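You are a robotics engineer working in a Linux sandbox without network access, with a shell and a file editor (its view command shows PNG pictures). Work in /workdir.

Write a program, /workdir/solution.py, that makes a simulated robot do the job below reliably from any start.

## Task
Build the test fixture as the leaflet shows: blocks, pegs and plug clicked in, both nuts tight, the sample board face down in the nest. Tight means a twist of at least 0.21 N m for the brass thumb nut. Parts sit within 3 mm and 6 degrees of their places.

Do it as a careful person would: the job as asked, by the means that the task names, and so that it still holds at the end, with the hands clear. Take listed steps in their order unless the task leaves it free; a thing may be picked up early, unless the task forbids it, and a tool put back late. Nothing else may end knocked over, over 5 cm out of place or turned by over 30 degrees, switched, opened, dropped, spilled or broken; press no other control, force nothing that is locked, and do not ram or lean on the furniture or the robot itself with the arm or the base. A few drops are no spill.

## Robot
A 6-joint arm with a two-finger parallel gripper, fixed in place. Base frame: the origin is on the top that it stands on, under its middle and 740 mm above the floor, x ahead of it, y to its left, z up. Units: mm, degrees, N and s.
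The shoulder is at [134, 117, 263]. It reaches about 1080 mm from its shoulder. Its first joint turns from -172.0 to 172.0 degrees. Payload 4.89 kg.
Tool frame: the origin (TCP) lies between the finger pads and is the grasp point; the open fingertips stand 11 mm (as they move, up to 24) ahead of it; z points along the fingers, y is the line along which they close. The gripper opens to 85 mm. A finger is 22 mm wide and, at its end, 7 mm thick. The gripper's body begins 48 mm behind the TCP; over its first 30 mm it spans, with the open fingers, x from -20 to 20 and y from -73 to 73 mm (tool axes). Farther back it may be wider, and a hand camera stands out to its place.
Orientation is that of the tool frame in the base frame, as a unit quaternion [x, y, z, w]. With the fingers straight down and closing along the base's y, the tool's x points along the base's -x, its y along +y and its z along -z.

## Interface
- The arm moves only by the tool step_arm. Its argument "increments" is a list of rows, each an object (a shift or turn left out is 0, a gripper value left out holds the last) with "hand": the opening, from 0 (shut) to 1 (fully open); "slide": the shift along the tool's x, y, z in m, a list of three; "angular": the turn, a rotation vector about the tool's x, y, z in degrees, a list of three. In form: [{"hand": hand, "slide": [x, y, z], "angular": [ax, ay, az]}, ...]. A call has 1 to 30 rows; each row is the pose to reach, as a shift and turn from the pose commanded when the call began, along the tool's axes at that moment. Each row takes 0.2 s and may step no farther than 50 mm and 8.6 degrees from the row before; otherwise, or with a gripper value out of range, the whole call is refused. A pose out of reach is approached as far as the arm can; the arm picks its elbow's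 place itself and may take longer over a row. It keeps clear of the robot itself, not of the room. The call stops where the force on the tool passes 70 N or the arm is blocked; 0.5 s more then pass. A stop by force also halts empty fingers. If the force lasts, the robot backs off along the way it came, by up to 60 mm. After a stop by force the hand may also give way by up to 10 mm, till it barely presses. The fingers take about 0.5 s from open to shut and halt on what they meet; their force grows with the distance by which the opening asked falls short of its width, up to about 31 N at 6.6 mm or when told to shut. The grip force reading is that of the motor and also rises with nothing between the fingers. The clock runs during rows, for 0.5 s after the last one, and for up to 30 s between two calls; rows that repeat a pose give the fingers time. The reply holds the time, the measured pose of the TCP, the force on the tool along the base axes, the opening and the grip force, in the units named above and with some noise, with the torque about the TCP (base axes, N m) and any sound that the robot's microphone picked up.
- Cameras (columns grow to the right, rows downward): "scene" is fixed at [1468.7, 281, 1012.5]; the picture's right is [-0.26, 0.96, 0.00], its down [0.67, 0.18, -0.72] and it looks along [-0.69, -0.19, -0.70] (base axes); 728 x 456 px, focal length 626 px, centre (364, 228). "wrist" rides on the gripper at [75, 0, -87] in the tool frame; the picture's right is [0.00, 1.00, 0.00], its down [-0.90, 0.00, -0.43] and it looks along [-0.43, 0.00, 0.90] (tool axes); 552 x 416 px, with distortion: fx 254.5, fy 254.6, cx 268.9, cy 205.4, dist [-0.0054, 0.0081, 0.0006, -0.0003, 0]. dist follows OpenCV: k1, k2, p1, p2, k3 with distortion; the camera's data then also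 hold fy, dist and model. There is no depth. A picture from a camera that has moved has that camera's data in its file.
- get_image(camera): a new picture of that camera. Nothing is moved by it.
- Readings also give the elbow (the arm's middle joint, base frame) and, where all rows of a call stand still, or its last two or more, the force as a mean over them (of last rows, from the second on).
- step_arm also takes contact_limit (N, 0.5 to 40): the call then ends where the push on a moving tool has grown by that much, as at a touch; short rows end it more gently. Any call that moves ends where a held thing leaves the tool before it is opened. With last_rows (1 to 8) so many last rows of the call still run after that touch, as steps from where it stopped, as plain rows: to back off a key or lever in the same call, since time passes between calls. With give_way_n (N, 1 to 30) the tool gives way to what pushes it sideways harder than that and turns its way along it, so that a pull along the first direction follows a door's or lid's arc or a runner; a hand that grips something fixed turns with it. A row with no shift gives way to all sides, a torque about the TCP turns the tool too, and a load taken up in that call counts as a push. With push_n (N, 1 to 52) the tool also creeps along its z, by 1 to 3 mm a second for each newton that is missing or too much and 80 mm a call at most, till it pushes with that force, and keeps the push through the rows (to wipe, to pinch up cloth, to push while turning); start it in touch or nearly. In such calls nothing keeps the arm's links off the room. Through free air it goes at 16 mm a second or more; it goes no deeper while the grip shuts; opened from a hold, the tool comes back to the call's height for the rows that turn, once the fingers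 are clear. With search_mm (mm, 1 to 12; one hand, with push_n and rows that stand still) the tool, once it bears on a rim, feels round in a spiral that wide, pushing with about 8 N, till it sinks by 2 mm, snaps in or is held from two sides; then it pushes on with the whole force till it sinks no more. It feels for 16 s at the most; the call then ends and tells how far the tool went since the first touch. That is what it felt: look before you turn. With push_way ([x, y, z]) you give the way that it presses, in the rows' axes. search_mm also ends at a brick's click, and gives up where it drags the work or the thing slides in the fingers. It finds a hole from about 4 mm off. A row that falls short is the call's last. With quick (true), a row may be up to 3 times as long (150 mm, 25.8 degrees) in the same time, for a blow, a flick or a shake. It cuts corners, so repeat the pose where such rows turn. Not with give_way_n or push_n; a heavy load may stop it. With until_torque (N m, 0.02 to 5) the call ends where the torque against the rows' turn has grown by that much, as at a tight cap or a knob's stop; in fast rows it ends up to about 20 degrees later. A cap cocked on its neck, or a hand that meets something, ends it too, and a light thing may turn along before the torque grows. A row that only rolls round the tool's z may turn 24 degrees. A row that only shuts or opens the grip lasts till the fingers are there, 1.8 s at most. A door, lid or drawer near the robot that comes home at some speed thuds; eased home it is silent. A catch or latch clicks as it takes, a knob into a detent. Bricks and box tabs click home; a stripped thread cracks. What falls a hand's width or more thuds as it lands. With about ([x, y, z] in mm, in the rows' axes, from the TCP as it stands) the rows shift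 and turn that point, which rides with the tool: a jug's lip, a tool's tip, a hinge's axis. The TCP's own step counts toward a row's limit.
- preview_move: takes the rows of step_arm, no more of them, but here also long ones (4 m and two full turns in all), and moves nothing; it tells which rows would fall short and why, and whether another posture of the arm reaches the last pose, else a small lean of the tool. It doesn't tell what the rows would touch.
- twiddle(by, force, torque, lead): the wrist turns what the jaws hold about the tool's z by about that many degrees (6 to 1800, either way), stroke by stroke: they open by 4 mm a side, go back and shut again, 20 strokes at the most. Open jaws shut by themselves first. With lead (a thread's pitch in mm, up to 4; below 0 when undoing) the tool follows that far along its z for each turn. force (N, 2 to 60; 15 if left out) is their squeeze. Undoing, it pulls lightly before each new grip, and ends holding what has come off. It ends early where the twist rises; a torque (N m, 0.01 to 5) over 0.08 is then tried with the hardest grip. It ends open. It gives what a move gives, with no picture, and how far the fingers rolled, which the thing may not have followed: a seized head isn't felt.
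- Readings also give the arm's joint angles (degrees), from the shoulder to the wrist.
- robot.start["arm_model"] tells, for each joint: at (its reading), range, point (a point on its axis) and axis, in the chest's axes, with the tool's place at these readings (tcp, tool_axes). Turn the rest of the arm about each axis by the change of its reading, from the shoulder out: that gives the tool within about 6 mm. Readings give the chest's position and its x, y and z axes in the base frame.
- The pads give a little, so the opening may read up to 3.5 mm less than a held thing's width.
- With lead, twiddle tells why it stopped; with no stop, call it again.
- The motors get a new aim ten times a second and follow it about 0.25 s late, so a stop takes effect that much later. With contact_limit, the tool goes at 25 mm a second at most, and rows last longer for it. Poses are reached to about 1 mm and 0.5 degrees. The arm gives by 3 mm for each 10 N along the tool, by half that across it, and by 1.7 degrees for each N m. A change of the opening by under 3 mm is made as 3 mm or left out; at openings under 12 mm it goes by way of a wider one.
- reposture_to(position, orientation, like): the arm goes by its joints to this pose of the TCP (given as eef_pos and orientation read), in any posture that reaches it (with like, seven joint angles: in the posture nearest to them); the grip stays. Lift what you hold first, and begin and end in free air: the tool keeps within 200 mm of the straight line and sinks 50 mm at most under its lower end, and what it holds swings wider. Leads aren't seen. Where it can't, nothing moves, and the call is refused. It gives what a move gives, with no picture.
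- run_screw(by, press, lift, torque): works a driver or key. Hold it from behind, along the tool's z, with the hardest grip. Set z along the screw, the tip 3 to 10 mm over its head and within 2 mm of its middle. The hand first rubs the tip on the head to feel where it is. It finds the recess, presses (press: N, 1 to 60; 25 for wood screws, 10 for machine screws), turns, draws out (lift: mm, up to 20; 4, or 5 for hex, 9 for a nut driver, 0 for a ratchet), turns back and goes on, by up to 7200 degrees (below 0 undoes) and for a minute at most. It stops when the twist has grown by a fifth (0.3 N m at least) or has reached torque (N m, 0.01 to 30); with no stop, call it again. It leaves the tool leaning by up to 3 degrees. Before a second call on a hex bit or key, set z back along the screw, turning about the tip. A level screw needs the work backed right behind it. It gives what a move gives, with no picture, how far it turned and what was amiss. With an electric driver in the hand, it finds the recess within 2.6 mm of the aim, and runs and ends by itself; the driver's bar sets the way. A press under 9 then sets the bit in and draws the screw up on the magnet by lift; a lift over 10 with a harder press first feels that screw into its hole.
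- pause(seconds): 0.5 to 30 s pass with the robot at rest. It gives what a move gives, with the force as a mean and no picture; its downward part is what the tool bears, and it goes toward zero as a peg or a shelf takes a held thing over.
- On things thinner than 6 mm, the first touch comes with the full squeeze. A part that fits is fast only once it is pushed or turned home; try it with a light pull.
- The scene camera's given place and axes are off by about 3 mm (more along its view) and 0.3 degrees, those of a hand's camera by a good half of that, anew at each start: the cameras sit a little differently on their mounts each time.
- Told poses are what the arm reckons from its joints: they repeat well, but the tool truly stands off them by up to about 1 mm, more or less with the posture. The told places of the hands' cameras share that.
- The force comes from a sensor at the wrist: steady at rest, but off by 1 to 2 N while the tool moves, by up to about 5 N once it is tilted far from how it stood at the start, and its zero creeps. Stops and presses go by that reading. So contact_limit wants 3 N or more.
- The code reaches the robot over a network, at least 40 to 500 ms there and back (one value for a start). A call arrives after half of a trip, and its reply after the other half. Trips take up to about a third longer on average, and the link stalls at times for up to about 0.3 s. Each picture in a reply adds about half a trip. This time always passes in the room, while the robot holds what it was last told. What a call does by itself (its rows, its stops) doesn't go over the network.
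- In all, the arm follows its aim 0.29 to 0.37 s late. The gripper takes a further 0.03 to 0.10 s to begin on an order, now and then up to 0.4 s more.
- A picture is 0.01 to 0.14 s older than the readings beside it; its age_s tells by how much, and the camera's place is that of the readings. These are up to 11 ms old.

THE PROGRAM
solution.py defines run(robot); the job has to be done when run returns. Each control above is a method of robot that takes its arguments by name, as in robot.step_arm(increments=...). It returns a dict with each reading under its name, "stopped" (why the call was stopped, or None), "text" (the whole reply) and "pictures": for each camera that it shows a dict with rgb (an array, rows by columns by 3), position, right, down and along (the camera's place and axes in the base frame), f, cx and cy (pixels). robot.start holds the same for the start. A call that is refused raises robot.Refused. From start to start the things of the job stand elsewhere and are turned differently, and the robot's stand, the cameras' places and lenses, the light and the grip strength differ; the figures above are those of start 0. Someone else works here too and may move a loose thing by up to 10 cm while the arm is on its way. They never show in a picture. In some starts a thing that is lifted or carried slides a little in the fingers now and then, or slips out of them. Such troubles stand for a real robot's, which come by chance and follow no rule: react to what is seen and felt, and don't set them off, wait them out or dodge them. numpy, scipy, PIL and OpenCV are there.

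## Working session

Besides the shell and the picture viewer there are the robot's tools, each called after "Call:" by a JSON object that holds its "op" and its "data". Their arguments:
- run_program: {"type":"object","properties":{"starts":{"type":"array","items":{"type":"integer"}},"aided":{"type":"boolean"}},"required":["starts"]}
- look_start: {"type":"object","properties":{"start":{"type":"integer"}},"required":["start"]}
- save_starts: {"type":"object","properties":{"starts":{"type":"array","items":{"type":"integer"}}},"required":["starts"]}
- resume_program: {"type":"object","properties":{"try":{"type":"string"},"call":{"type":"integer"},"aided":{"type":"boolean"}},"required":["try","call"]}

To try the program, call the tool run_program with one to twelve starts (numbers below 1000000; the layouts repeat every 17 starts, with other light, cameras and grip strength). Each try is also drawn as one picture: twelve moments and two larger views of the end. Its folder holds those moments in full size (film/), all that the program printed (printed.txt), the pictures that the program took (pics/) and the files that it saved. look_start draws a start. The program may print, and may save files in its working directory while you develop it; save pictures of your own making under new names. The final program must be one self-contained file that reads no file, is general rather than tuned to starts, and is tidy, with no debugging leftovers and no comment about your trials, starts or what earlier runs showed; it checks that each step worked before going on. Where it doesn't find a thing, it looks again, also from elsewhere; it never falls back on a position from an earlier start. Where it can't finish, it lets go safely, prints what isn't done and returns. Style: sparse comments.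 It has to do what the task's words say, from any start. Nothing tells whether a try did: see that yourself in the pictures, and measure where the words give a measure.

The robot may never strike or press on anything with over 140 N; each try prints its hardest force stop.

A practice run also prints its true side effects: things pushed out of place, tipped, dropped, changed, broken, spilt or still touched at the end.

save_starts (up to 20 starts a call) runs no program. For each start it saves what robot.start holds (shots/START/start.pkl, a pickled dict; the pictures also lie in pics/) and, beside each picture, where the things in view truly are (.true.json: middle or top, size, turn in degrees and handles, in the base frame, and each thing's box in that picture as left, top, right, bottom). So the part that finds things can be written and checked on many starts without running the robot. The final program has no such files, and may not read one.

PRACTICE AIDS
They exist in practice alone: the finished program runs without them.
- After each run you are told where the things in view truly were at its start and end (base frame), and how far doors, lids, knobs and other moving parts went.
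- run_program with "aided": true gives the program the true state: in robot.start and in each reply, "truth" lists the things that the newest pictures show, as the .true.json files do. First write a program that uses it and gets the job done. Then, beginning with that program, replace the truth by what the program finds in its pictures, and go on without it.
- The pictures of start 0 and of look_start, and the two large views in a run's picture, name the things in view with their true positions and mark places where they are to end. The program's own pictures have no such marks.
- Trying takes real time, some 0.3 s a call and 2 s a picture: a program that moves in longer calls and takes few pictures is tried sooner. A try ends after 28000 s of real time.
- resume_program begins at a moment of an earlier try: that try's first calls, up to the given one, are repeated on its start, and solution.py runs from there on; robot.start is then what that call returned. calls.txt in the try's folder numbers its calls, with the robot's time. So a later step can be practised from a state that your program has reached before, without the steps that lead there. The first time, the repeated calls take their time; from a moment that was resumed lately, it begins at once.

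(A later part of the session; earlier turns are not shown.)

```bash
cd /workdir && cat src/d_pose.py && cat src/c_eye.py
```

```text
# ---------------------------------------------------------------- a part's pose from its colours

# the colour of each prism in a part's shape; the row of pins has none, one sees through it
LOOKS = {'red': ('red', 'black', None), 'yellow': ('yellow', 'black', None), 'blue': ('blue', 'black', None),
         'coupler': ('grey', 'black', 'orange'), 'plug': ('plug', 'black', 'plug'), 'peg': ('white',) * 3,
         'spring': ('spring',), 'nut': ('nut', 'nut'), 'board': ('face', 'face', 'any', 'black'),
         'plate': ('dark', 'white', 'orange', 'dark')}
BORES = {'nut': [disc(8, 0, 15)], 'spring': [disc(9.5, 0, SPRING_HIGH)]}
EDGE_WEIGHT = 4
DIRECTIONS = skin(((-3, -3, -3), (3, 3, 3)), 1) / norm(skin(((-3, -3, -3), (3, 3, 3)), 1), axis=1, keepdims=True)


@lru_cache(maxsize=None)
def patches(kind):
    """Small patches of a part's surface: places, normals times area, colours, and the directions they show from."""
    spacing = {'plate': 9, 'board': 4.5, 'plug': 3.6}.get(kind, 2.8)
    places, normals, colours = [], [], []
    for (x, y, z0, z1, lx, ly, round_), colour in zip(SHAPES[kind], LOOKS[kind]):
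        size = np.array([lx, ly, z1 - z0])
        for axis, side in product(range(3) if colour not in (None, 'any') else (), (-1, 1)):
            ticks = [(np.arange(n) + 0.5) * 2 / n - 1 for n in np.ceil(size / spacing)]
            ticks[axis] = [side]
            unit = np.array(list(product(*ticks)), float)
            normal = np.eye(3)[[axis] * len(unit)] * side * np.prod(size) / size[axis] / len(unit)
            if round_:
                shrink = (np.abs(unit[:, :2]).max(axis=1) + 1e-9) / (norm(unit[:, :2], axis=1) + 1e-9)
                unit[:, :2] *= shrink[:, None]
                normal = (normal if axis == 2 else unit * (1, 1, 0) * norm(normal[0])) * shrink[:, None] ** 2
            places.append(unit * size / 2 + (x, y, (z0 + z1) / 2))
            normals.append(normal)
            colours += ['back' if colour == 'face' and (axis, side) == (2, -1) else colour] * len(unit)
    places = np.vstack(places)
    return places, np.vstack(normals), np.array(colours), shown_from(kind, places)


@lru_cache(maxsize=None)
def creases(kind):
    """Short pieces of a part's edges: their middles, their spans, and the directions they show from."""
    spacing, pieces = {'plate': 9, 'board': 4.5}.get(kind, 3), []
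    solids = [solid for solid, colour in zip(SHAPES[kind], LOOKS[kind]) if colour]
    for x, y, z0, z1, lx, ly, round_ in solids + BORES.get(kind, []):
        angle = np.linspace(0, 2 * np.pi, 17) if round_ else np.pi * np.arange(1, 10, 2) / 4
        rim = np.c_[np.cos(angle), np.sin(angle)] * (lx, ly) / (2 if round_ else 2 ** 0.5) + (x, y)
        low, high = (np.c_[rim, np.full(len(rim), z)] for z in (z0, z1))
        edges = [*zip(high, high[1:]), *zip(low, low[1:]), *zip(low[1:], () if round_ else high[1:])]
        for a, b in edges if z1 - z0 > 3 else edges[:len(rim) - 1]:
            count = int(np.ceil(norm(b - a) / spacing))
            pieces += [(a + (b - a) * (k + 0.5) / count, (b - a) / count) for k in range(count)]
    places, spans = np.array(pieces).transpose(1, 0, 2)
    return places, spans, shown_from(kind, places)


def shown_from(kind, places):
    solids = [column[[colour is not None for colour in LOOKS[kind]]] for column in solids_of({kind: np.eye(4)})]
    rays = DIRECTIONS[:, None] * np.geomspace(1, 30, 10)[:, None]
    gaps = np.array([distances((places[:, None] + ray).reshape(-1, 3), *solids).min(axis=0) for ray in rays])
    return gaps.reshape(len(rays), len(places), -1).min(axis=2) > -0.1


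def edge_agreement(views, kind, poses):
    """For each pose: the length of the part's edges that the pictures show, and the length that they should."""
    places, spans, shown = creases(kind)
    right, whole = np.zeros(len(poses)), np.zeros(len(poses))
    turned = poses[:, :3, :3].transpose(0, 2, 1)
    for view in views:
        eye = (turned @ (view.pose[:3, 3] - poses[:, :3, 3])[..., None])[..., 0]
        pixels = view.project(places @ turned + poses[:, None, :3, 3])
        du, dv = np.moveaxis(view.project((places + spans) @ turned + poses[:, None, :3, 3]) - pixels, -1, 0)
        length, seen = np.hypot(du, dv) + 1e-6, shown[np.argmax(eye @ DIRECTIONS.T, axis=1)]
        cosine, sine = np.moveaxis(view.pick(view.grain(), pixels), -1, 0)
        right += (seen * ((du * du - dv * dv) * cosine + 2 * du * dv * sine) / length).sum(axis=1)
        whole += (seen * length * view.shows(pixels)).sum(axis=1)
    return right, whole


def agreement(views, kind, poses):
    """For each pose: the picture area of the part with the right colours less that with wrong ones, and the sum."""
    places, normals, colours, shown = patches(kind)
    right, whole = np.zeros(len(poses)), np.zeros(len(poses))
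    turned = poses[:, :3, :3].transpose(0, 2, 1)
    for view in views:
        eye = (turned @ (view.pose[:3, 3] - poses[:, :3, 3])[..., None])[..., 0]
        facing = np.maximum(eye @ normals.T - (places * normals).sum(axis=1), 0)
        area = facing * shown[np.argmax(eye @ DIRECTIONS.T, axis=1)] * view.focal.prod()
        area /= ((eye ** 2).sum(axis=1)[:, None] - 2 * eye @ places.T + (places ** 2).sum(axis=1)) ** 1.5
        pixels = view.project(places @ turned + poses[:, None, :3, 3])
        for colour in set(colours):
            these = colours == colour
            vote = view.pick(view.votes(colour), pixels[:, these])
            if colour == 'white':
                # only faces that look up are brighter than the table
                upward = poses[:, 2, :3] @ normals[these].T / norm(normals[these], axis=1)
                area[:, these] *= np.clip(2 * upward, 0.05, 1)
            right += (area[:, these] * vote).sum(axis=1)
        whole += (area * view.shows(pixels)).sum(axis=1)
    return right, whole


def climb(views, kind, poses, spread, rounds=12, brood=30):
    """Improves each pose by random steps about the part's middle, of about `spread` (mm, degrees) at first.

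    Returns the poses, best first, their scores, and their qualities: 1.5 or more for a part in plain view.
    """
    random, middle = np.random.default_rng(0), middle_of(kind)
    for scale in np.geomspace(1, 0.06, rounds):
        steps = random.normal(size=(len(poses), brood, 6)) * spread * scale
        steps[:, 0] = 0
        steps[:, 1::3, :3] *= 0.2
        steps[:, 2::3, 3:] *= 0.2
        slides, spins = steps.reshape(-1, 2, 3).transpose(1, 0, 2)
        tries = np.repeat(poses, brood, axis=0)
        centres = tries[:, :3, :3] @ middle + tries[:, :3, 3] + slides
        tries[:, :3, :3] = Rotation.from_rotvec(spins, degrees=True).as_matrix() @ tries[:, :3, :3]
        tries[:, :3, 3] = centres - tries[:, :3, :3] @ middle
        (colour, area), (edge, length) = agreement(views, kind, tries), edge_agreement(views, kind, tries)
        score = colour + EDGE_WEIGHT * edge
        best = np.arange(len(poses)) * brood + score.reshape(-1, brood).argmax(axis=1)
        poses = tries[best]
    best = best[np.argsort(-score[best])]
    return tries[best], score[best], (colour / np.maximum(area, 30) + EDGE_WEIGHT * edge / np.maximum(length, 30))[best]


def stances(kind):
    """The ways a part can rest on a level top, the wanted one first, with its middle over the origin."""
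    ways = [np.eye(4), turn('y', 90), turn('y', -90), turn('x', 90), turn('x', -90), turn('x', 180)]
    ways = {'plate': ways[:1], 'board': [FACE_DOWN, ways[0]], 'spring': ways[:2], 'nut': [ways[0], ways[1], ways[5]],
            'peg': [ways[0], ways[1], ways[5]]}.get(kind, ways)
    return [shift(*-apply(way, middle_of(kind))[:2], -apply(way, part_points(kind))[:, 2].min()) @ way for way in ways]


def pose_near(views, kind, point, floors, seats=()):
    """The pose of a part whose middle is near the point, and its quality.

    It is likely to rest on one of the floors or to sit in one of the seats, but may lean on something.
    """
    def search(poses, spread):
        poses = poses[np.argsort(-agreement(views, kind, poses)[0])]
        for count, scale, rounds, brood in ((150, 1, 5, 8), (24, 0.6, 8, 14), (4, 0.3, 10, 30)):
            poses, score, quality = climb(views, kind, poses[:count], np.array(spread) * scale, rounds, brood)
        return poses, score[0], quality[0]

    resting = [flat(*point[:2], yaw, floor) @ way
               for floor, way, yaw in product(floors, stances(kind), range(0, 360, 15))]
    resting = search(np.array(resting + list(seats)), (5, 5, 0, 0, 0, 10))[0]
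    _, score, quality = climb(views, kind, resting[:1], np.array((1, 1, 1, 0, 0, 1)))
    if kind == 'plate':
        tips = product((-20, 0, 20), (-20, 0, 20), range(0, 360, 15))
        spins, spread = np.array([turn('x', a) @ turn('y', b) @ turn('z', c) for a, b, c in tips]), (14, 10)
    else:
        spins, spread = np.tile(np.eye(4), (500, 1, 1)), (4, 15)
        spins[:, :3, :3] = Rotation.random(500, random_state=0).as_matrix()
    leaning = search(np.r_[resting, shift(*point) @ spins @ shift(*-middle_of(kind))], np.repeat(spread, 3))
    return (resting[0], quality[0]) if score[0] > 0.93 * leaning[1] else (leaning[0][0], leaning[2])


def likely_spots(views, kind, around, size, solids):
    """Points just clear of the solids where the views agree on a part's telling colour, best first."""
    colour, radius = CORES[kind][:2]
    x, y = np.meshgrid(*[np.arange(-size, size + 1, 3.0)] * 2)
    grid = np.array([np.stack([x + around[0], y + around[1], 0 * x + z], axis=-1) for z in range(6, 90, 7)])
    score, count = np.zeros(grid.shape[:3]), np.zeros(grid.shape[:3])
    for view in views:
        scale = view.focal[0] / view.pose[2, 3]
        blurred = cv2.GaussianBlur(view.field(colour) * view.free, (0, 0), radius * scale)
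        for k, level in enumerate(grid):
            pixels = view.project(level)
            score[k] += view.pick(blurred, pixels)
            count[k] += view.shows(pixels)
    score = (score / (count + 1) * (1 - 0.3 * np.hypot(x, y) / size) - grid[..., 2] / 2000).ravel()
    order = np.argsort(-score)[:min(20000, (score > 0.08).sum())]
    points = grid.reshape(-1, 3)[order]
    points = points[np.abs(distances(points, *solids).min(axis=0) - 15) < 13]
    while len(points):
        yield points[0]
        points = points[norm(points[:, :2] - points[0, :2], axis=1) > 25]


# ---------------------------------------------------------------- seeing

# hue from, hue to, saturation from, saturation to, least brightness (the table has 1)
COLOURS = {
    'base': (84, 128, 0.1, 1, 0.3), 'pink': (305, 358, 0.08, 0.6, 0.4), 'face': (42, 84, 0.06, 0.6, 0.55),
    'red': (352, 380, 0.33, 1, 0.3), 'yellow': (36, 64, 0.33, 1, 0.5), 'blue': (200, 245, 0.2, 1, 0.2),
    'orange': (16, 38, 0.25, 1, 0.5), 'plug': (250, 295, 0.15, 1, 0.2), 'spring': (116, 175, 0.1, 1, 0.15),
    'nut': (30, 66, 0.1, 1, 0.15),
}


def tint_of(images):
    """The colour in which a camera shows the grey table."""
    pixels = np.vstack([image.reshape(-1, 3)[::7] for image in images]).astype(np.float32)
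    pixels = pixels[(pixels.min(axis=1) > 75) & (pixels.max(axis=1) < 245)]
    chroma = pixels / pixels.mean(axis=1, keepdims=True)
    cast = np.median(chroma, axis=0)
    for _ in range(3):
        grey = norm(chroma - cast, axis=1) < 0.08
        cast = np.median(chroma[grey], axis=0)
    return cast * np.median(pixels[grey])


class View:
    """One picture with its camera."""

    def __init__(self, picture, tool=None, opening=0.0):
        self.rgb, self.tool = picture['rgb'], tool
        u, _, vt = np.linalg.svd(np.array([picture['right'], picture['down'], picture['along']]).T)
        self.told = shift(*picture['position'])
        self.told[:3, :3] = u @ vt
        self.focal = np.array([picture['f'], picture.get('fy', picture['f'])])
        self.centre = np.array([picture['cx'], picture['cy']])
        self.dist = picture.get('dist', [0] * 5)
        self.smooth = cv2.GaussianBlur(self.rgb.astype(np.float32), (0, 0), 0.6)
        self.correct(np.zeros(6))
        self.balance(tint_of([self.rgb]) if tool is None else np.full(3, 160.0))
        self.free, self.tops = np.zeros((2, *self.rgb.shape[:2]), np.uint8)
        self.free[4:-4, 4:-4], self.plate = 1, None
        if tool is not None:
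            for box in finger_boxes(opening) + [((-20, -40, -75), (20, 40, -48))]:
                corners = np.array(list(product(*zip(*box))))
                self.paint(self.free, apply(tool, np.maximum(corners, (-99, -99, -80))), 0, 2)

    def correct(self, six):
        self.pose = self.told @ nudge(six)

    def balance(self, tint):
        self.hsv = cv2.cvtColor((self.smooth / tint).astype(np.float32), cv2.COLOR_RGB2HSV)
        self.tint, self.fields = tint, {}

    def paint(self, mask, points, value, margin):
        points = points[apply(inv(self.pose), points)[:, 2] > 5]
        if len(points):
            hull = cv2.convexHull(np.round(self.project(points)).astype(np.int32))
            cv2.fillConvexPoly(mask, hull, value)
            cv2.polylines(mask, [hull], True, value, 2 * margin + 1)

    def project(self, points):
        local = (np.asarray(points, float) - self.pose[:3, 3]) @ self.pose[:3, :3]
        x, y = np.moveaxis(local[..., :2] / np.maximum(local[..., 2:], 1.0), -1, 0)
        k1, k2, p1, p2, k3 = self.dist
        r2 = np.minimum(x * x + y * y, 4)
        gain = 1 + r2 * (k1 + r2 * (k2 + r2 * k3))
        return np.stack([x * gain + 2 * p1 * x * y + p2 * (r2 + 2 * x * x),
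                         y * gain + p1 * (r2 + 2 * y * y) + 2 * p2 * x * y], axis=-1) * self.focal + self.centre

    @staticmethod
    def pick(image, pixels, mode=cv2.INTER_LINEAR):
        pixels = np.clip(np.atleast_3d(pixels.T).T if pixels.ndim == 2 else pixels, -9, 9999).astype(np.float32)
        return cv2.remap(image, pixels, None, mode)

    def shows(self, pixels):
        u, v = np.moveaxis(np.clip(np.round(pixels), 0, np.array(self.free.shape[::-1]) - 1).astype(int), -1, 0)
        return self.free[v, u] > 0

    def field(self, colour):
        if colour not in self.fields:
            hue, saturation, value = np.moveaxis(self.hsv, -1, 0)
            if colour == 'dark':
                mask = np.clip((0.88 - value) / 0.16, 0, 1) * ((saturation < 0.25) | (value < 0.4))
            elif colour == 'black':
                mask = np.clip((0.62 - value) / 0.15, 0, 1) * ((saturation < 0.2) | (value < 0.3))
            elif colour == 'back':
                mask = self.field('dark') * self.unlike_plate()
            elif colour in ('white', 'grey'):
                pale = (saturation < 0.1) & (value > 0.55)
                table = (pale * self.free * (1 - self.tops)).astype(np.float32)
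                brighter = value * cv2.blur(table, (91, 91)) / (cv2.blur(value * table, (91, 91)) + 0.01)
                if colour == 'white':
                    mask = pale * np.where(self.tops, value > 0.75, np.clip((brighter - 1.05) / 0.1, 0, 1))
                else:
                    mask = pale * np.where(self.tops, 1, 0.5 + np.clip(np.abs(brighter - 1) / 0.2, 0, 0.5))
            else:
                h0, h1, s0, s1, v0 = COLOURS[colour]
                mask = ((hue - h0) % 360 <= h1 - h0) & (saturation >= s0) & (saturation <= s1) & (value >= v0)
            self.fields[colour] = mask.astype(np.float32)
        return self.fields[colour]

    def unlike_plate(self):
        """The board's back is as dark as the plate, but less blue."""
        if self.plate is None:
            return 1
        pixels = self.project(apply(self.plate, oblong(170, 116, PLATE_THICK, 0)[:, :3]))
        if self.shows(pixels).sum() < 25:
            return 1
        dark = cv2.GaussianBlur(self.smooth / self.tint * self.field('dark')[..., None], (0, 0), 1.5).astype(np.float32)
        blue = dark[..., 2] / (dark[..., :2].mean(axis=2) + 0.001)
        return np.clip((np.median(self.pick(blue, pixels[self.shows(pixels)][None])) - 0.017 - blue) / 0.02, 0, 1)

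    def votes(self, colour):
        """1 where the colour is, -1 where it is not, 0 where the view is hidden."""
        if (colour,) not in self.fields:
            self.fields[colour, ] = cv2.GaussianBlur((2 * self.field(colour) - 1) * self.free, (0, 0), 1.0)
        return self.fields[colour, ]

    def grain(self):
        """Where edges run and which way, as the cosine and sine of twice their angle."""
        if 'grain' not in self.fields:
            smooth = cv2.GaussianBlur(self.smooth, (0, 0), 0.6)
            gx, gy = (cv2.Sobel(smooth, cv2.CV_32F, k, 1 - k, scale=1 / 8) for k in (1, 0))
            xx, yy, xy = (gx * gx).sum(axis=2), (gy * gy).sum(axis=2), (gx * gy).sum(axis=2)
            gain = self.free / (cv2.dilate(xx + yy, np.ones((5, 5))) + 12)
            self.fields['grain'] = cv2.GaussianBlur(np.dstack([(yy - xx) * gain, -2 * xy * gain]), (0, 0), 0.7)
        return self.fields['grain']

    def expect(self, things):
        """Notes where the tops of trays, base and plate show, and hides the other known things."""
        prisms = [(pose, name in SUPPORTS and k == 0, solid) for name, pose in things.items() if name not in FIXED
                  for k, solid in enumerate(SHAPES[kind_of(name)])]
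        labels = np.zeros_like(self.free)
        for pose, top, (x, y, z0, z1, lx, ly, round_) in sorted(prisms, key=lambda row: row[0][2, 3] + row[2][3]):
            rim = (ring(lx, 0, 0, x, y) if round_ else oblong(lx, ly, 0, 0, x, y))[:, :3]
            points = apply(pose, np.vstack([rim + (0, 0, z) for z in (z0, z1)[top:]]))
            self.paint(labels, points, *((1, 0) if top else (2, 2)))
        self.free[labels == 2] = 0
        self.tops, self.plate, self.fields = cv2.erode(np.minimum(labels, 1), np.ones((5, 5))), things.get('plate'), {}

    def share(self, colour, points):
        """The share of those points in sight that have the colour, and the share that are in sight."""
        pixels = self.project(points)
        seen = self.shows(pixels)
        if not seen.any():
            return 0.0, 0.0
        return self.pick(self.field(colour), pixels[seen][None]).mean(), seen.mean()

    def edges(self, model, reach):
        """For outline points (place, tangent, wall): the nearest edges, their normals and which are usable."""
        place, tangent, wall = model[:, :3], model[:, 3:6], model[:, 6:9]
        pixels = self.project(place)
        along = self.project(place + 0.5 * tangent) - pixels
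        along /= norm(along, axis=1, keepdims=True) + 1e-9
        across = along[:, ::-1] * (-1, 1)
        offsets = np.arange(-reach - 1, reach + 1.01, 0.25)
        line = pixels[:, None] + offsets[:, None] * across[:, None]
        profile = sum(self.pick(self.smooth, line + k * along[:, None], cv2.INTER_CUBIC) for k in (-1, 0, 1)) / 3
        slope, offsets = norm(profile[:, 6:] - profile[:, :-6], axis=2), offsets[3:-3]
        inner = slope[:, 1:-1]
        peaks = inner * (inner >= slope[:, :-2]) * (inner > slope[:, 2:])
        k = 1 + np.argmax(peaks * np.exp(-0.5 * (offsets[1:-1] / reach) ** 2), axis=1)
        rows = np.arange(len(k))
        a, b, c = slope[rows, k - 1], slope[rows, k], slope[rows, k + 1]
        found = offsets[k] + 0.25 * np.clip(0.5 * (a - c) / np.minimum(a - 2 * b + c, -1e-6), -1, 1)
        facing = (np.cross(wall, tangent) * (self.pose[:3, 3] - place)).sum(axis=1) > 0
        width = np.abs(((self.project(place + wall) - pixels) * across).sum(axis=1))
        usable = self.shows(pixels) & ~(facing & (width > 0.6) & (width < 3.5))
        return pixels + found[:, None] * across, across, usable, usable & (peaks.max(axis=1) > 8)


def outline(corners, z, wall, spacing=4.0):
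    """Points on a level polygon, anticlockwise round solids and clockwise round holes."""
    rows = []
    for a, b in zip(np.array(corners, float), np.roll(corners, -1, axis=0)):
        length = norm(b - a)
        for t in np.linspace(1.5, length - 1.5, max(3, int(length / spacing))) / length:
            rows.append([*(a + t * (b - a)), z, *((b - a) / length), 0, 0, 0, -wall])
    return np.array(rows)


def oblong(lx, ly, z, wall, x=0.0, y=0.0, hole=False, spacing=4.0):
    corners = np.array([(-1, -1), (1, -1), (1, 1), (-1, 1)]) * (lx / 2, ly / 2) + (x, y)
    return outline(corners[::-1] if hole else corners, z, wall, spacing)


def ring(diameter, z, wall, x=0.0, y=0.0, hole=False, count=20):
    angle = np.arange(count) * 2 * np.pi / count
    c, s, way, one = np.cos(angle), np.sin(angle), -1 if hole else 1, np.ones(count)
    return np.c_[x + c * diameter / 2, y + s * diameter / 2, z * one, -s * way, c * way, 0 * one,
                 0 * one, 0 * one, -wall * one]


def posed(pose, model):
    return np.c_[apply(pose, model[:, :3]), model[:, 3:6] @ pose[:3, :3].T, model[:, 6:9] @ pose[:3, :3].T]


def fit(views, build, x, reaches=(6, 3, 2, 2), stiffness=0.03):
    """Fits the parameters of build(x), an outline, to the views; also gives the share of it that matches."""
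    for reach in reaches:
        model = build(x)
        found = [view.edges(model, reach) for view in views]

        def misses(x):
            place = build(x)[:, :3]
            return np.concatenate([((view.project(place[good]) - pixels[good]) * across[good]).sum(axis=1)
                                   for view, (pixels, across, _, good) in zip(views, found)])

        x = least_squares(lambda x: np.r_[misses(x), stiffness * x], x, loss='cauchy', f_scale=0.2 * reach,
                          max_nfev=25).x
    usable = sum(entry[2].sum() for entry in found)
    return x, (np.abs(misses(x)) < 0.7).sum() / max(usable, 12)


def fit_flat(views, model, pose, **options):
    """Refines a pose by sliding and turning it on a level."""
    def moved(x):
        return flat(*(pose[:2, 3] + x[:2]), x[2]) @ shift(*-pose[:2, 3]) @ pose

    x, quality = fit(views, lambda x: posed(moved(x), model), np.zeros(3), **options)
    return moved(x), quality


def top_view(views, colour, frame, size, z, cell):
    """A map of the colour on a level: 1 where it is, -1 where it is not, 0 where no view shows the place."""
    x, y = np.meshgrid(*(np.arange(-(half // cell), half // cell + 1) * cell for half in np.array(size) / 2))
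    points = apply(frame, np.stack([x, y, 0 * x], axis=-1))
    points[..., 2] = z
    result, steepest = np.zeros(x.shape, np.float32), np.zeros(x.shape)
    for view in views:
        pixels, ray = view.project(points), view.pose[:3, 3] - points
        steep = ray[..., 2] / norm(ray, axis=-1) ** 2 * view.shows(pixels)
        result = np.where(steep > steepest, 2 * view.pick(view.field(colour), pixels) - 1, result)
        steepest = np.maximum(steepest, steep)
    return result


def match(views, pattern, frame, size, yaws, cell=2.0, allowed=None):
    """The best place of a pattern in an area round the frame, and its score from -1 to 1.

    A pattern lists (colour, height, weight, lx, ly, x, y): oblongs that should or should not have a colour.
    """
    half = int(max(np.hypot(abs(x) + lx / 2, abs(y) + ly / 2) for *_, lx, ly, x, y in pattern) / cell) + 2
    gx, gy = np.meshgrid(*[np.arange(-half, half + 1) * cell] * 2)
    stamps = {}
    for colour, z, weight, lx, ly, x, y in pattern:
        stamp = stamps.setdefault((colour, z), np.zeros(gx.shape, np.float32))
        stamp[(np.abs(gx - x) <= lx / 2) & (np.abs(gy - y) <= ly / 2)] = weight
    total = sum(np.abs(stamp).sum() for stamp in stamps.values())
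    padded = np.array(size) + 2 * half * cell
    maps = {key: top_view(views, key[0], frame, padded, key[1], cell) for key in stamps}
    best, place = -2.0, None
    for yaw in yaws:
        spin = cv2.getRotationMatrix2D((half, half), -float(yaw), 1)
        score = sum(cv2.matchTemplate(maps[key], cv2.warpAffine(stamp, spin, stamp.shape), cv2.TM_CCORR)
                    for key, stamp in stamps.items()) / total
        x, y = np.meshgrid(*((np.arange(n) - n // 2) * cell for n in score.shape[::-1]))
        if allowed is not None:
            score[~allowed(apply(frame, np.stack([x, y, 0 * x], axis=-1)))] = -1
        k = np.unravel_index(np.argmax(score), score.shape)
        if score[k] > best:
            best, place = score[k], frame @ flat(x[k], y[k], yaw)
    return flat(*place[:2, 3], yaw_of(place)), best
```

```bash
cd /workdir && grep -n "^24[4-8] " runs/053_start120/log.txt | cut -c1-700; sed -n 1,140p src/a_geometry.py
```

```text
370:244 t674 order<take<fetch 2  [298.1, -129.5, 71.9] F [0.6, -0.2, 0.0] tq [0.01, 0.09, 0.02] o 22.9 g 0.1 
371:245 t676 order<settle<take<fetch 4 {'contact_limit': 8} [292.5, -129.4, 41.0] F [0.3, -0.3, 0.6] tq [0.03, 0.04, 0.02] o 22.9 g 0.1 
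372:246 t678 order<settle<take<fetch 2  [292.9, -129.2, 40.2] F [0.0, 0.0, 3.8] tq [0.05, 0.11, 0.04] o 23.2 g 0.1 
373:247 t680 order<grasp<take<fetch 3  [293.4, -129.4, 40.7] F [-0.1, 1.7, 10.1] tq [0.06, -0.03, -0.11] o 12.7 g 26.4 stops so far: 1, the hardest at 70 N; stopped in row 3: the force on the tool passed its limit at 70 N (the readings are from after the stop); the commanded pose is now the measured one
375:248 t682 order<back_off<recover 6  [301.2, -130.5, 89.8] F [0.8, 0.1, -3.3] tq [-0.19, 0.13, 0.02] o 12.7 g 25.9 stops so far: 1, the hardest at 70 N
"""Builds the test fixture: blocks, springs, nest plate, nuts, pegs, plug and sample board."""
from contextlib import suppress
from functools import lru_cache
from itertools import islice, product

import cv2
import numpy as np
from numpy.linalg import inv, norm
from scipy.optimize import least_squares
from scipy.spatial.transform import Rotation


class Trouble(Exception):
    """A step did not work out."""


class Lost(Trouble):
    """A part has left the fingers, or is not where it was."""


class Cramped(Trouble):
    """A part cannot be taken as it lies."""


class Bump(Trouble):
    """The hand has run into something."""


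class Stuck(Trouble):
    """Trying again would not help."""


# ---------------------------------------------------------------- poses (4 x 4, mm, degrees)

def shift(x=0.0, y=0.0, z=0.0):
    pose = np.eye(4)
    pose[:3, 3] = x, y, z
    return pose


def turn(axis, degrees):
    i, j = {'x': (1, 2), 'y': (2, 0), 'z': (0, 1)}[axis]
    c, s = np.cos(np.radians(degrees)), np.sin(np.radians(degrees))
    pose = np.eye(4)
    pose[i, i], pose[i, j], pose[j, i], pose[j, j] = c, -s, s, c
    return pose


def nudge(six):
    pose = shift(*six[:3])
    pose[:3, :3] = Rotation.from_rotvec(six[3:6], degrees=True).as_matrix()
    return pose


def between(a, b):
    step = inv(a) @ b
    return np.r_[step[:3, 3], Rotation.from_matrix(step[:3, :3]).as_rotvec(degrees=True)]


def flat(x, y, yaw, z=0.0):
    return shift(x, y, z) @ turn('z', yaw)


def raised(pose, dz):
    return shift(z=dz) @ pose


def rotation(pose):
    return shift(*-pose[:3, 3]) @ pose


def apply(pose, points):
    return np.asarray(points, float) @ pose[:3, :3].T + pose[:3, 3]


def yaw_of(pose):
    return np.degrees(np.arctan2(pose[1, 0], pose[0, 0]))


def wrap(degrees, period=360):
    return (degrees + period / 2) % period - period / 2


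def slant(a, b):
    """The angle between the ways that are up for a thing in two poses."""
    return np.degrees(np.arccos(np.clip(a[2, :3] @ b[2, :3], -1, 1)))


def apart(a, b):
    return norm(a[:2, 3] - b[:2, 3])


def straight(a, b, step, twist):
    move = between(a, b)
    n = int(np.ceil(max(norm(move[:3]) / step, norm(move[3:]) / twist, 1e-6)))
    return [a @ nudge(move * k / n) for k in range(1, n + 1)]


def cheapest(options):
    """The options (cost, ...) that can be had at all, in the order of their cost."""
    return sorted((option for option in options if option[0] < np.inf), key=lambda option: option[0])


DOWN = turn('y', 180)


# ---------------------------------------------------------------- the arm and its hand

SHOULDER = np.array([60.0, 0.0, 263.0])
UPPER, FORE, SIDE, WRIST, TOOL = 425.0, 392.0, 134.0, 100.0, 242.0
JOINT_RANGE = np.array([[-165, -85, 6, -61, -160, -172], [165, 105, 157, 262, 160, 172]])
LENS = shift(75, 0, -87) @ turn('y', -25.5)


def forward(q):
    """The tool's pose and the arm's corner points for the six joint angles."""
    waist = shift(*SHOULDER) @ turn('z', q[0])
    upper = waist @ turn('y', q[1])
    fore = upper @ shift(z=UPPER) @ turn('y', q[2])
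    wrist = fore @ shift(0, SIDE, FORE) @ turn('y', -q[3])
    tool = wrist @ shift(x=WRIST) @ turn('x', 90 - q[4]) @ DOWN @ turn('z', q[5]) @ shift(z=TOOL)
    corners = [apply(upper, [0, SIDE, 0]), apply(fore, [0, SIDE, 0]), fore[:3, 3],
               apply(fore, [0, 0, FORE]), wrist[:3, 3], apply(wrist, [WRIST, 0, 0])]
    return tool, np.array(corners)


def inverse(pose, tucked=False):
    """The joint angles for a tool pose, elbow up; None where there are none.

    A tucked wrist points back at the robot, which lets the hand come nearer to the stand.
    """
    centre = apply(pose, [0, 0, -TOOL]) - SHOULDER
    radius = norm(centre[:2])
    if radius < SIDE + 5:
        return None
    waist = np.degrees(np.arctan2(centre[1], centre[0]) - np.arcsin(SIDE / radius))
    local = turn('z', -waist) @ pose
    z, side = local[:3, 2], -1 if tucked else 1
    swing = side * np.degrees(np.arccos(np.clip(z[1], -1, 1)))
    pitch = np.degrees(np.arctan2(-side * z[0], -side * z[2]))
```

```bash
cd /workdir && python - <<'E'
import cv2,numpy as np
ims=[cv2.imread(f'runs/053_start120/{n}.png') for n in ('050_fetch_','057_fetch_','054_look_','058_look_')]
cv2.imwrite('v/a.png',np.vstack([np.hstack(ims[:2]),np.hstack(ims[2:])]))
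E
sed -n 140,347p src/a_geometry.py
```

```text
    pitch = np.degrees(np.arctan2(-side * z[0], -side * z[2]))
    roll = yaw_of(inv(turn('y', pitch) @ turn('x', 90 - swing) @ DOWN) @ local)
    x, _, h = apply(turn('z', -waist), centre) - WRIST * turn('y', pitch)[:3, 0]
    cosine = (x * x + h * h - UPPER ** 2 - FORE ** 2) / (2 * UPPER * FORE)
    if abs(cosine) > 1:
        return None
    elbow = np.arccos(cosine)
    lift = np.degrees(np.arctan2(x, h) - np.arctan2(FORE * np.sin(elbow), UPPER + FORE * cosine))
    elbow = np.degrees(elbow)
    return np.array([waist, lift, elbow, (lift + elbow - pitch + 76) % 360 - 76, swing, roll])


def in_range(q):
    return q is not None and (JOINT_RANGE[0] <= q).all() and (q <= JOINT_RANGE[1]).all() and abs(q[4]) > 20


def tip_ahead(opening):
    """How far the fingertips stand ahead of the TCP."""
    return np.sqrt(57.15 ** 2 - (opening / 2 - 5.5) ** 2) - 32.8


def finger_boxes(opening):
    """Each as two opposite corners in the tool frame; the two fingertips come first."""
    y, z = opening / 2, tip_ahead(opening)
    one = [((-11, y, z - 20), (11, y + 7.5, z)), ((-11, y, z - 38), (11, y + 15, z - 20)),
           ((-15, y + 4, z - 62), (15, y + 32, z - 38)), ((-20, 8, -92), (20, max(y + 32, 64), z - 62))]
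    return [np.array(box) * (1, side, 1) for box in one for side in (1, -1)]


def skin(box, spacing):
    low, high = np.min(box, axis=0), np.max(box, axis=0)
    axes = [np.linspace(a, b, int(np.ceil((b - a) / spacing)) + 1) for a, b in zip(low, high)]
    points = np.array(list(product(*axes)))
    return points[((points == low) | (points == high)).any(axis=1)]


def balls(points, radius):
    return np.c_[points, np.full(len(points), radius)]


@lru_cache(maxsize=None)
def hand_balls(opening):
    """The hand as balls (x, y, z, radius) whose radii include a safety margin."""
    fingers = finger_boxes(opening)
    boxes = [(box, 5, 0.0) for box in fingers[:2]] + [(box, 7, 1.0) for box in fingers[2:4]]
    boxes += [(box, 9, 2.5) for box in fingers[4:]]
    boxes += [(((-20, -30, -80), (20, 30, -48)), 10, 2.5), (((-50, -22, -122), (-30, 22, -78)), 10, 3.0),
              (((58, -22, -110), (90, 22, -74)), 10, 4.0)]
    axis = [(0, 0, z) for z in range(-260, -95, 15)]
    return np.vstack([balls(skin(box, gap), radius) for box, gap, radius in boxes] + [balls(axis, 46)])


def arm_balls(q):
    """The links; the last 18 balls are the wrist."""
    corners = forward(q)[1]
    radii = (62, 70, 58, 56, 54)
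    return np.vstack([balls(np.linspace(*corners[k:k + 2], 9), radius) for k, radius in enumerate(radii)])


def housing_balls(waist):
    """The shoulder's housing, which stands out to the arm's left."""
    angle = np.radians(np.arange(0, 360, 30))
    cap = np.c_[42 * np.cos(angle), np.full(12, 185), 42 * np.sin(angle)]
    frame = shift(*SHOULDER) @ turn('z', waist)
    return np.vstack([balls(apply(frame, cap), 28), balls(apply(frame, [(0, y, 0) for y in range(0, 135, 22)]), 66)])


# ---------------------------------------------------------------- the kit

def prism(lx, ly, z0, z1, x=0.0, y=0.0, round_=False):
    return x, y, z0, z1, lx, ly, round_


def disc(diameter, z0, z1, x=0.0, y=0.0):
    return prism(diameter, diameter, z0, z1, x, y, True)


BASE_TOP, TRAY_TOP, PLATE_THICK, SPRING_HIGH, TONGUE = 34.0, 14.0, 10.0, 22.0, 8.0
NEST_X = -17.5
THREADED = ((-97.5, -50.0), (62.5, 50.0))
PLAIN = ((-97.5, 50.0), (62.5, -50.0))
SLOTS = {'red': (-46.5, 0, 8.5, 36.5), 'yellow': (-29.5, 0, 8.5, 36.5), 'blue': (-12.5, 0, 8.5, 36.5),
         'coupler': (10.5, -8, 12.6, 24.6), 'plug': (106.5, 0, 8.5, 24.5)}
SOCKETS = ((-30, 36), (-30, -36), (30, 19), (30, -36))
BLOCK = [prism(12, 44, 0, 14), prism(8, 36, -8, 0), prism(3, 38, 14, 26)]
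SHAPES = {
    'stand': [prism(298, 376, 0, 113, 5, -35), disc(176, 0, 345, 60, 0)],
    'column': [disc(60, 0, 1500, -90, -160)],
    'table': [prism(4000, 4000, -200, 0)],
    'base': [prism(250, 155, 0, BASE_TOP), prism(28, 26, 0, 8, -138), prism(28, 26, 0, 8, 138)]
            + [disc(8, BASE_TOP, 82, *at) for at in THREADED] + [disc(8, BASE_TOP, 75, *at) for at in PLAIN],
    'plate': [prism(190, 130, 0, 10), prism(14, 30, 10, 32, -50, 0), prism(14, 30, 10, 32, 50, -7),
              prism(8, 56, 10, 15, -40, 0)],
    'leaflet': [prism(426, 306, -8, 2, 0, 150)],
    'block tray': [prism(200, 70, 0, TRAY_TOP)],
    'spring tray': [prism(220, 100, 0, 13)],
    'rest': [prism(110, 42, 0, TRAY_TOP)],
    'red': BLOCK, 'yellow': BLOCK, 'blue': BLOCK,
    'coupler': [prism(20, 32, 0, 14), prism(12, 24, -8, 0), disc(16, 14, 17)],
    'plug': [prism(16, 34, 0, 31), prism(8, 24, -8, 0), prism(12, 30, 31, 34)],
    'peg': [prism(14, 14, 0, 13), prism(8, 8, -8, 0), prism(11, 11, 13, 16)],
    'spring': [disc(15, 0, SPRING_HIGH)],
    'nut': [disc(27.5, 5, 15), disc(15, 0, 5)],
    'board': [prism(51.3, 56, -2, 2, -16.35, 0), prism(32.7, 39, -2, 2, 25.65, 8.5),
              prism(25, 36, 2, 7, 26.5, 8.5), prism(12, 16, 2, 8.5, 3.7, -20.3)],
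}
POCKETS = {
    'block tray': {name: (38 * k - 76, 0, 14) for k, name in enumerate(('blue', 'coupler', 'red', 'plug', 'yellow'))},
    'spring tray': {**{f'spring {k + 1}': (40 * k - 85, 25, 8) for k in range(4)},
                    **{f'peg {k + 1}': (40 * k - 85, -25, 14) for k in range(4)},
                    'nut 1': (82.5, -25, 13), 'nut 2': (82.5, 25, 13)},
}
FIXED = ('stand', 'column', 'table')
SUPPORTS = ('base', 'plate', 'block tray', 'spring tray', 'rest')
EASEL = shift(z=7) @ turn('x', 60)
FACE_DOWN = shift(z=6.4) @ turn('y', -5.2) @ turn('x', 181.6)


def kind_of(name):
    return name.rstrip(' 0123456789')


def part_points(kind, spacing=8):
    return np.vstack([skin(((x - lx / 2, y - ly / 2, z0), (x + lx / 2, y + ly / 2, z1)), spacing)
                      for x, y, z0, z1, lx, ly, _ in SHAPES[kind]])


def middle_of(kind):
    points = part_points(kind)
    return (points.min(axis=0) + points.max(axis=0)) / 2


def solids_of(things):
    """The prisms of things given as {name: pose}: their inverse poses, half sizes and corner radii."""
    rows = [(inv(pose @ shift(x, y, (z0 + z1) / 2)), (lx / 2, ly / 2, (z1 - z0) / 2), lx / 2 * round_)
            for name, pose in things.items() for x, y, z0, z1, lx, ly, round_ in SHAPES[kind_of(name)]]
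    return [np.array(column) for column in zip(*rows)]


def distances(points, frames, half, corner):
    """The signed distance of each point from each solid."""
    out = np.abs(points @ frames[:, :3, :3].transpose(0, 2, 1) + frames[:, None, :3, 3]) - half[:, None]
    side, top = out[..., :2] + corner[:, None, None], out[..., 2]
    side = norm(np.maximum(side, 0), axis=2) + np.minimum(side.max(axis=2), 0) - corner[:, None]
    return np.hypot(np.maximum(side, 0), np.maximum(top, 0)) + np.minimum(np.maximum(side, top), 0)


def least_gap(solids, spheres):
    """The least distance between the spheres and the solids, up to 40 mm."""
    middle = spheres[:, :3].mean(axis=0)
    reach = (norm(spheres[:, :3] - middle, axis=1) + spheres[:, 3]).max()
    near = distances(middle[None], *solids)[:, 0] < reach + 40
    if not near.any():
        return 40.0
    return min(40.0, (distances(spheres[:, :3], *(column[near] for column in solids)) - spheres[:, 3]).min())


class Room:
    """Where the things are, and how near the arm comes to them."""

    def __init__(self):
        self.at = {name: np.eye(4) for name in FIXED}

    def solids(self, without=()):
        return solids_of({name: pose for name, pose in self.at.items() if name not in without})

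    def floors(self, point):
        """The heights of the level tops at or next to a point."""
        return [0.0] + [self.at[name][2, 3] + SHAPES[name][0][3] for name in SUPPORTS
                        if name in self.at and not self.off([name], 12)(point)]

    def off(self, names, margin=0):
        """A test for points that do not lie over the named things."""
        def test(points):
            free = True
            for name in names:
                if name in self.at:
                    x, y, _, _, lx, ly, _ = SHAPES[kind_of(name)][0]
                    local = apply(inv(self.at[name]), points)
                    free &= (np.abs(local[..., :2] - (x, y)) > (lx / 2 + margin, ly / 2 + margin)).any(axis=-1)
            return free & np.ones(points.shape[:-1], bool)
        return test

    def clearance(self, poses, opening, load=None, without=(), tucked=False):
        """The least gap of hand, load and arm over the tool poses; very negative if one is out of reach."""
        joints = [inverse(pose, tucked) for pose in poses]
        if not all(in_range(q) for q in joints):
            return -1000.0
        for_hand, for_arm = self.solids(without), self.solids((*without, 'stand'))
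        hand = hand_balls(round(opening))
        if load is not None:
            hand = np.vstack([hand, load])
        least = 40.0
        for pose, q in zip(poses, joints):
            placed = np.c_[apply(pose, hand[:, :3]), hand[:, 3]]
            arm = arm_balls(q)
            body = np.vstack([housing_balls(q[0]), arm[:-18]])
            own = norm(placed[::4, None, :3] - body[:, :3], axis=2) - placed[::4, 3:] - body[:, 3]
            least = min(least, least_gap(for_hand, placed), least_gap(for_arm, arm[1:]),
                        own.min() + (-9 if tucked else 14))
            if least < -10:
                break
        return least


def shoulder_gap(leaflet, waists=range(-170, 171, 5)):
    """How near the shoulder's housing comes to the leaflet at these angles of the first joint."""
    return least_gap(solids_of({'leaflet': leaflet}), np.vstack([housing_balls(waist) for waist in waists]))
```

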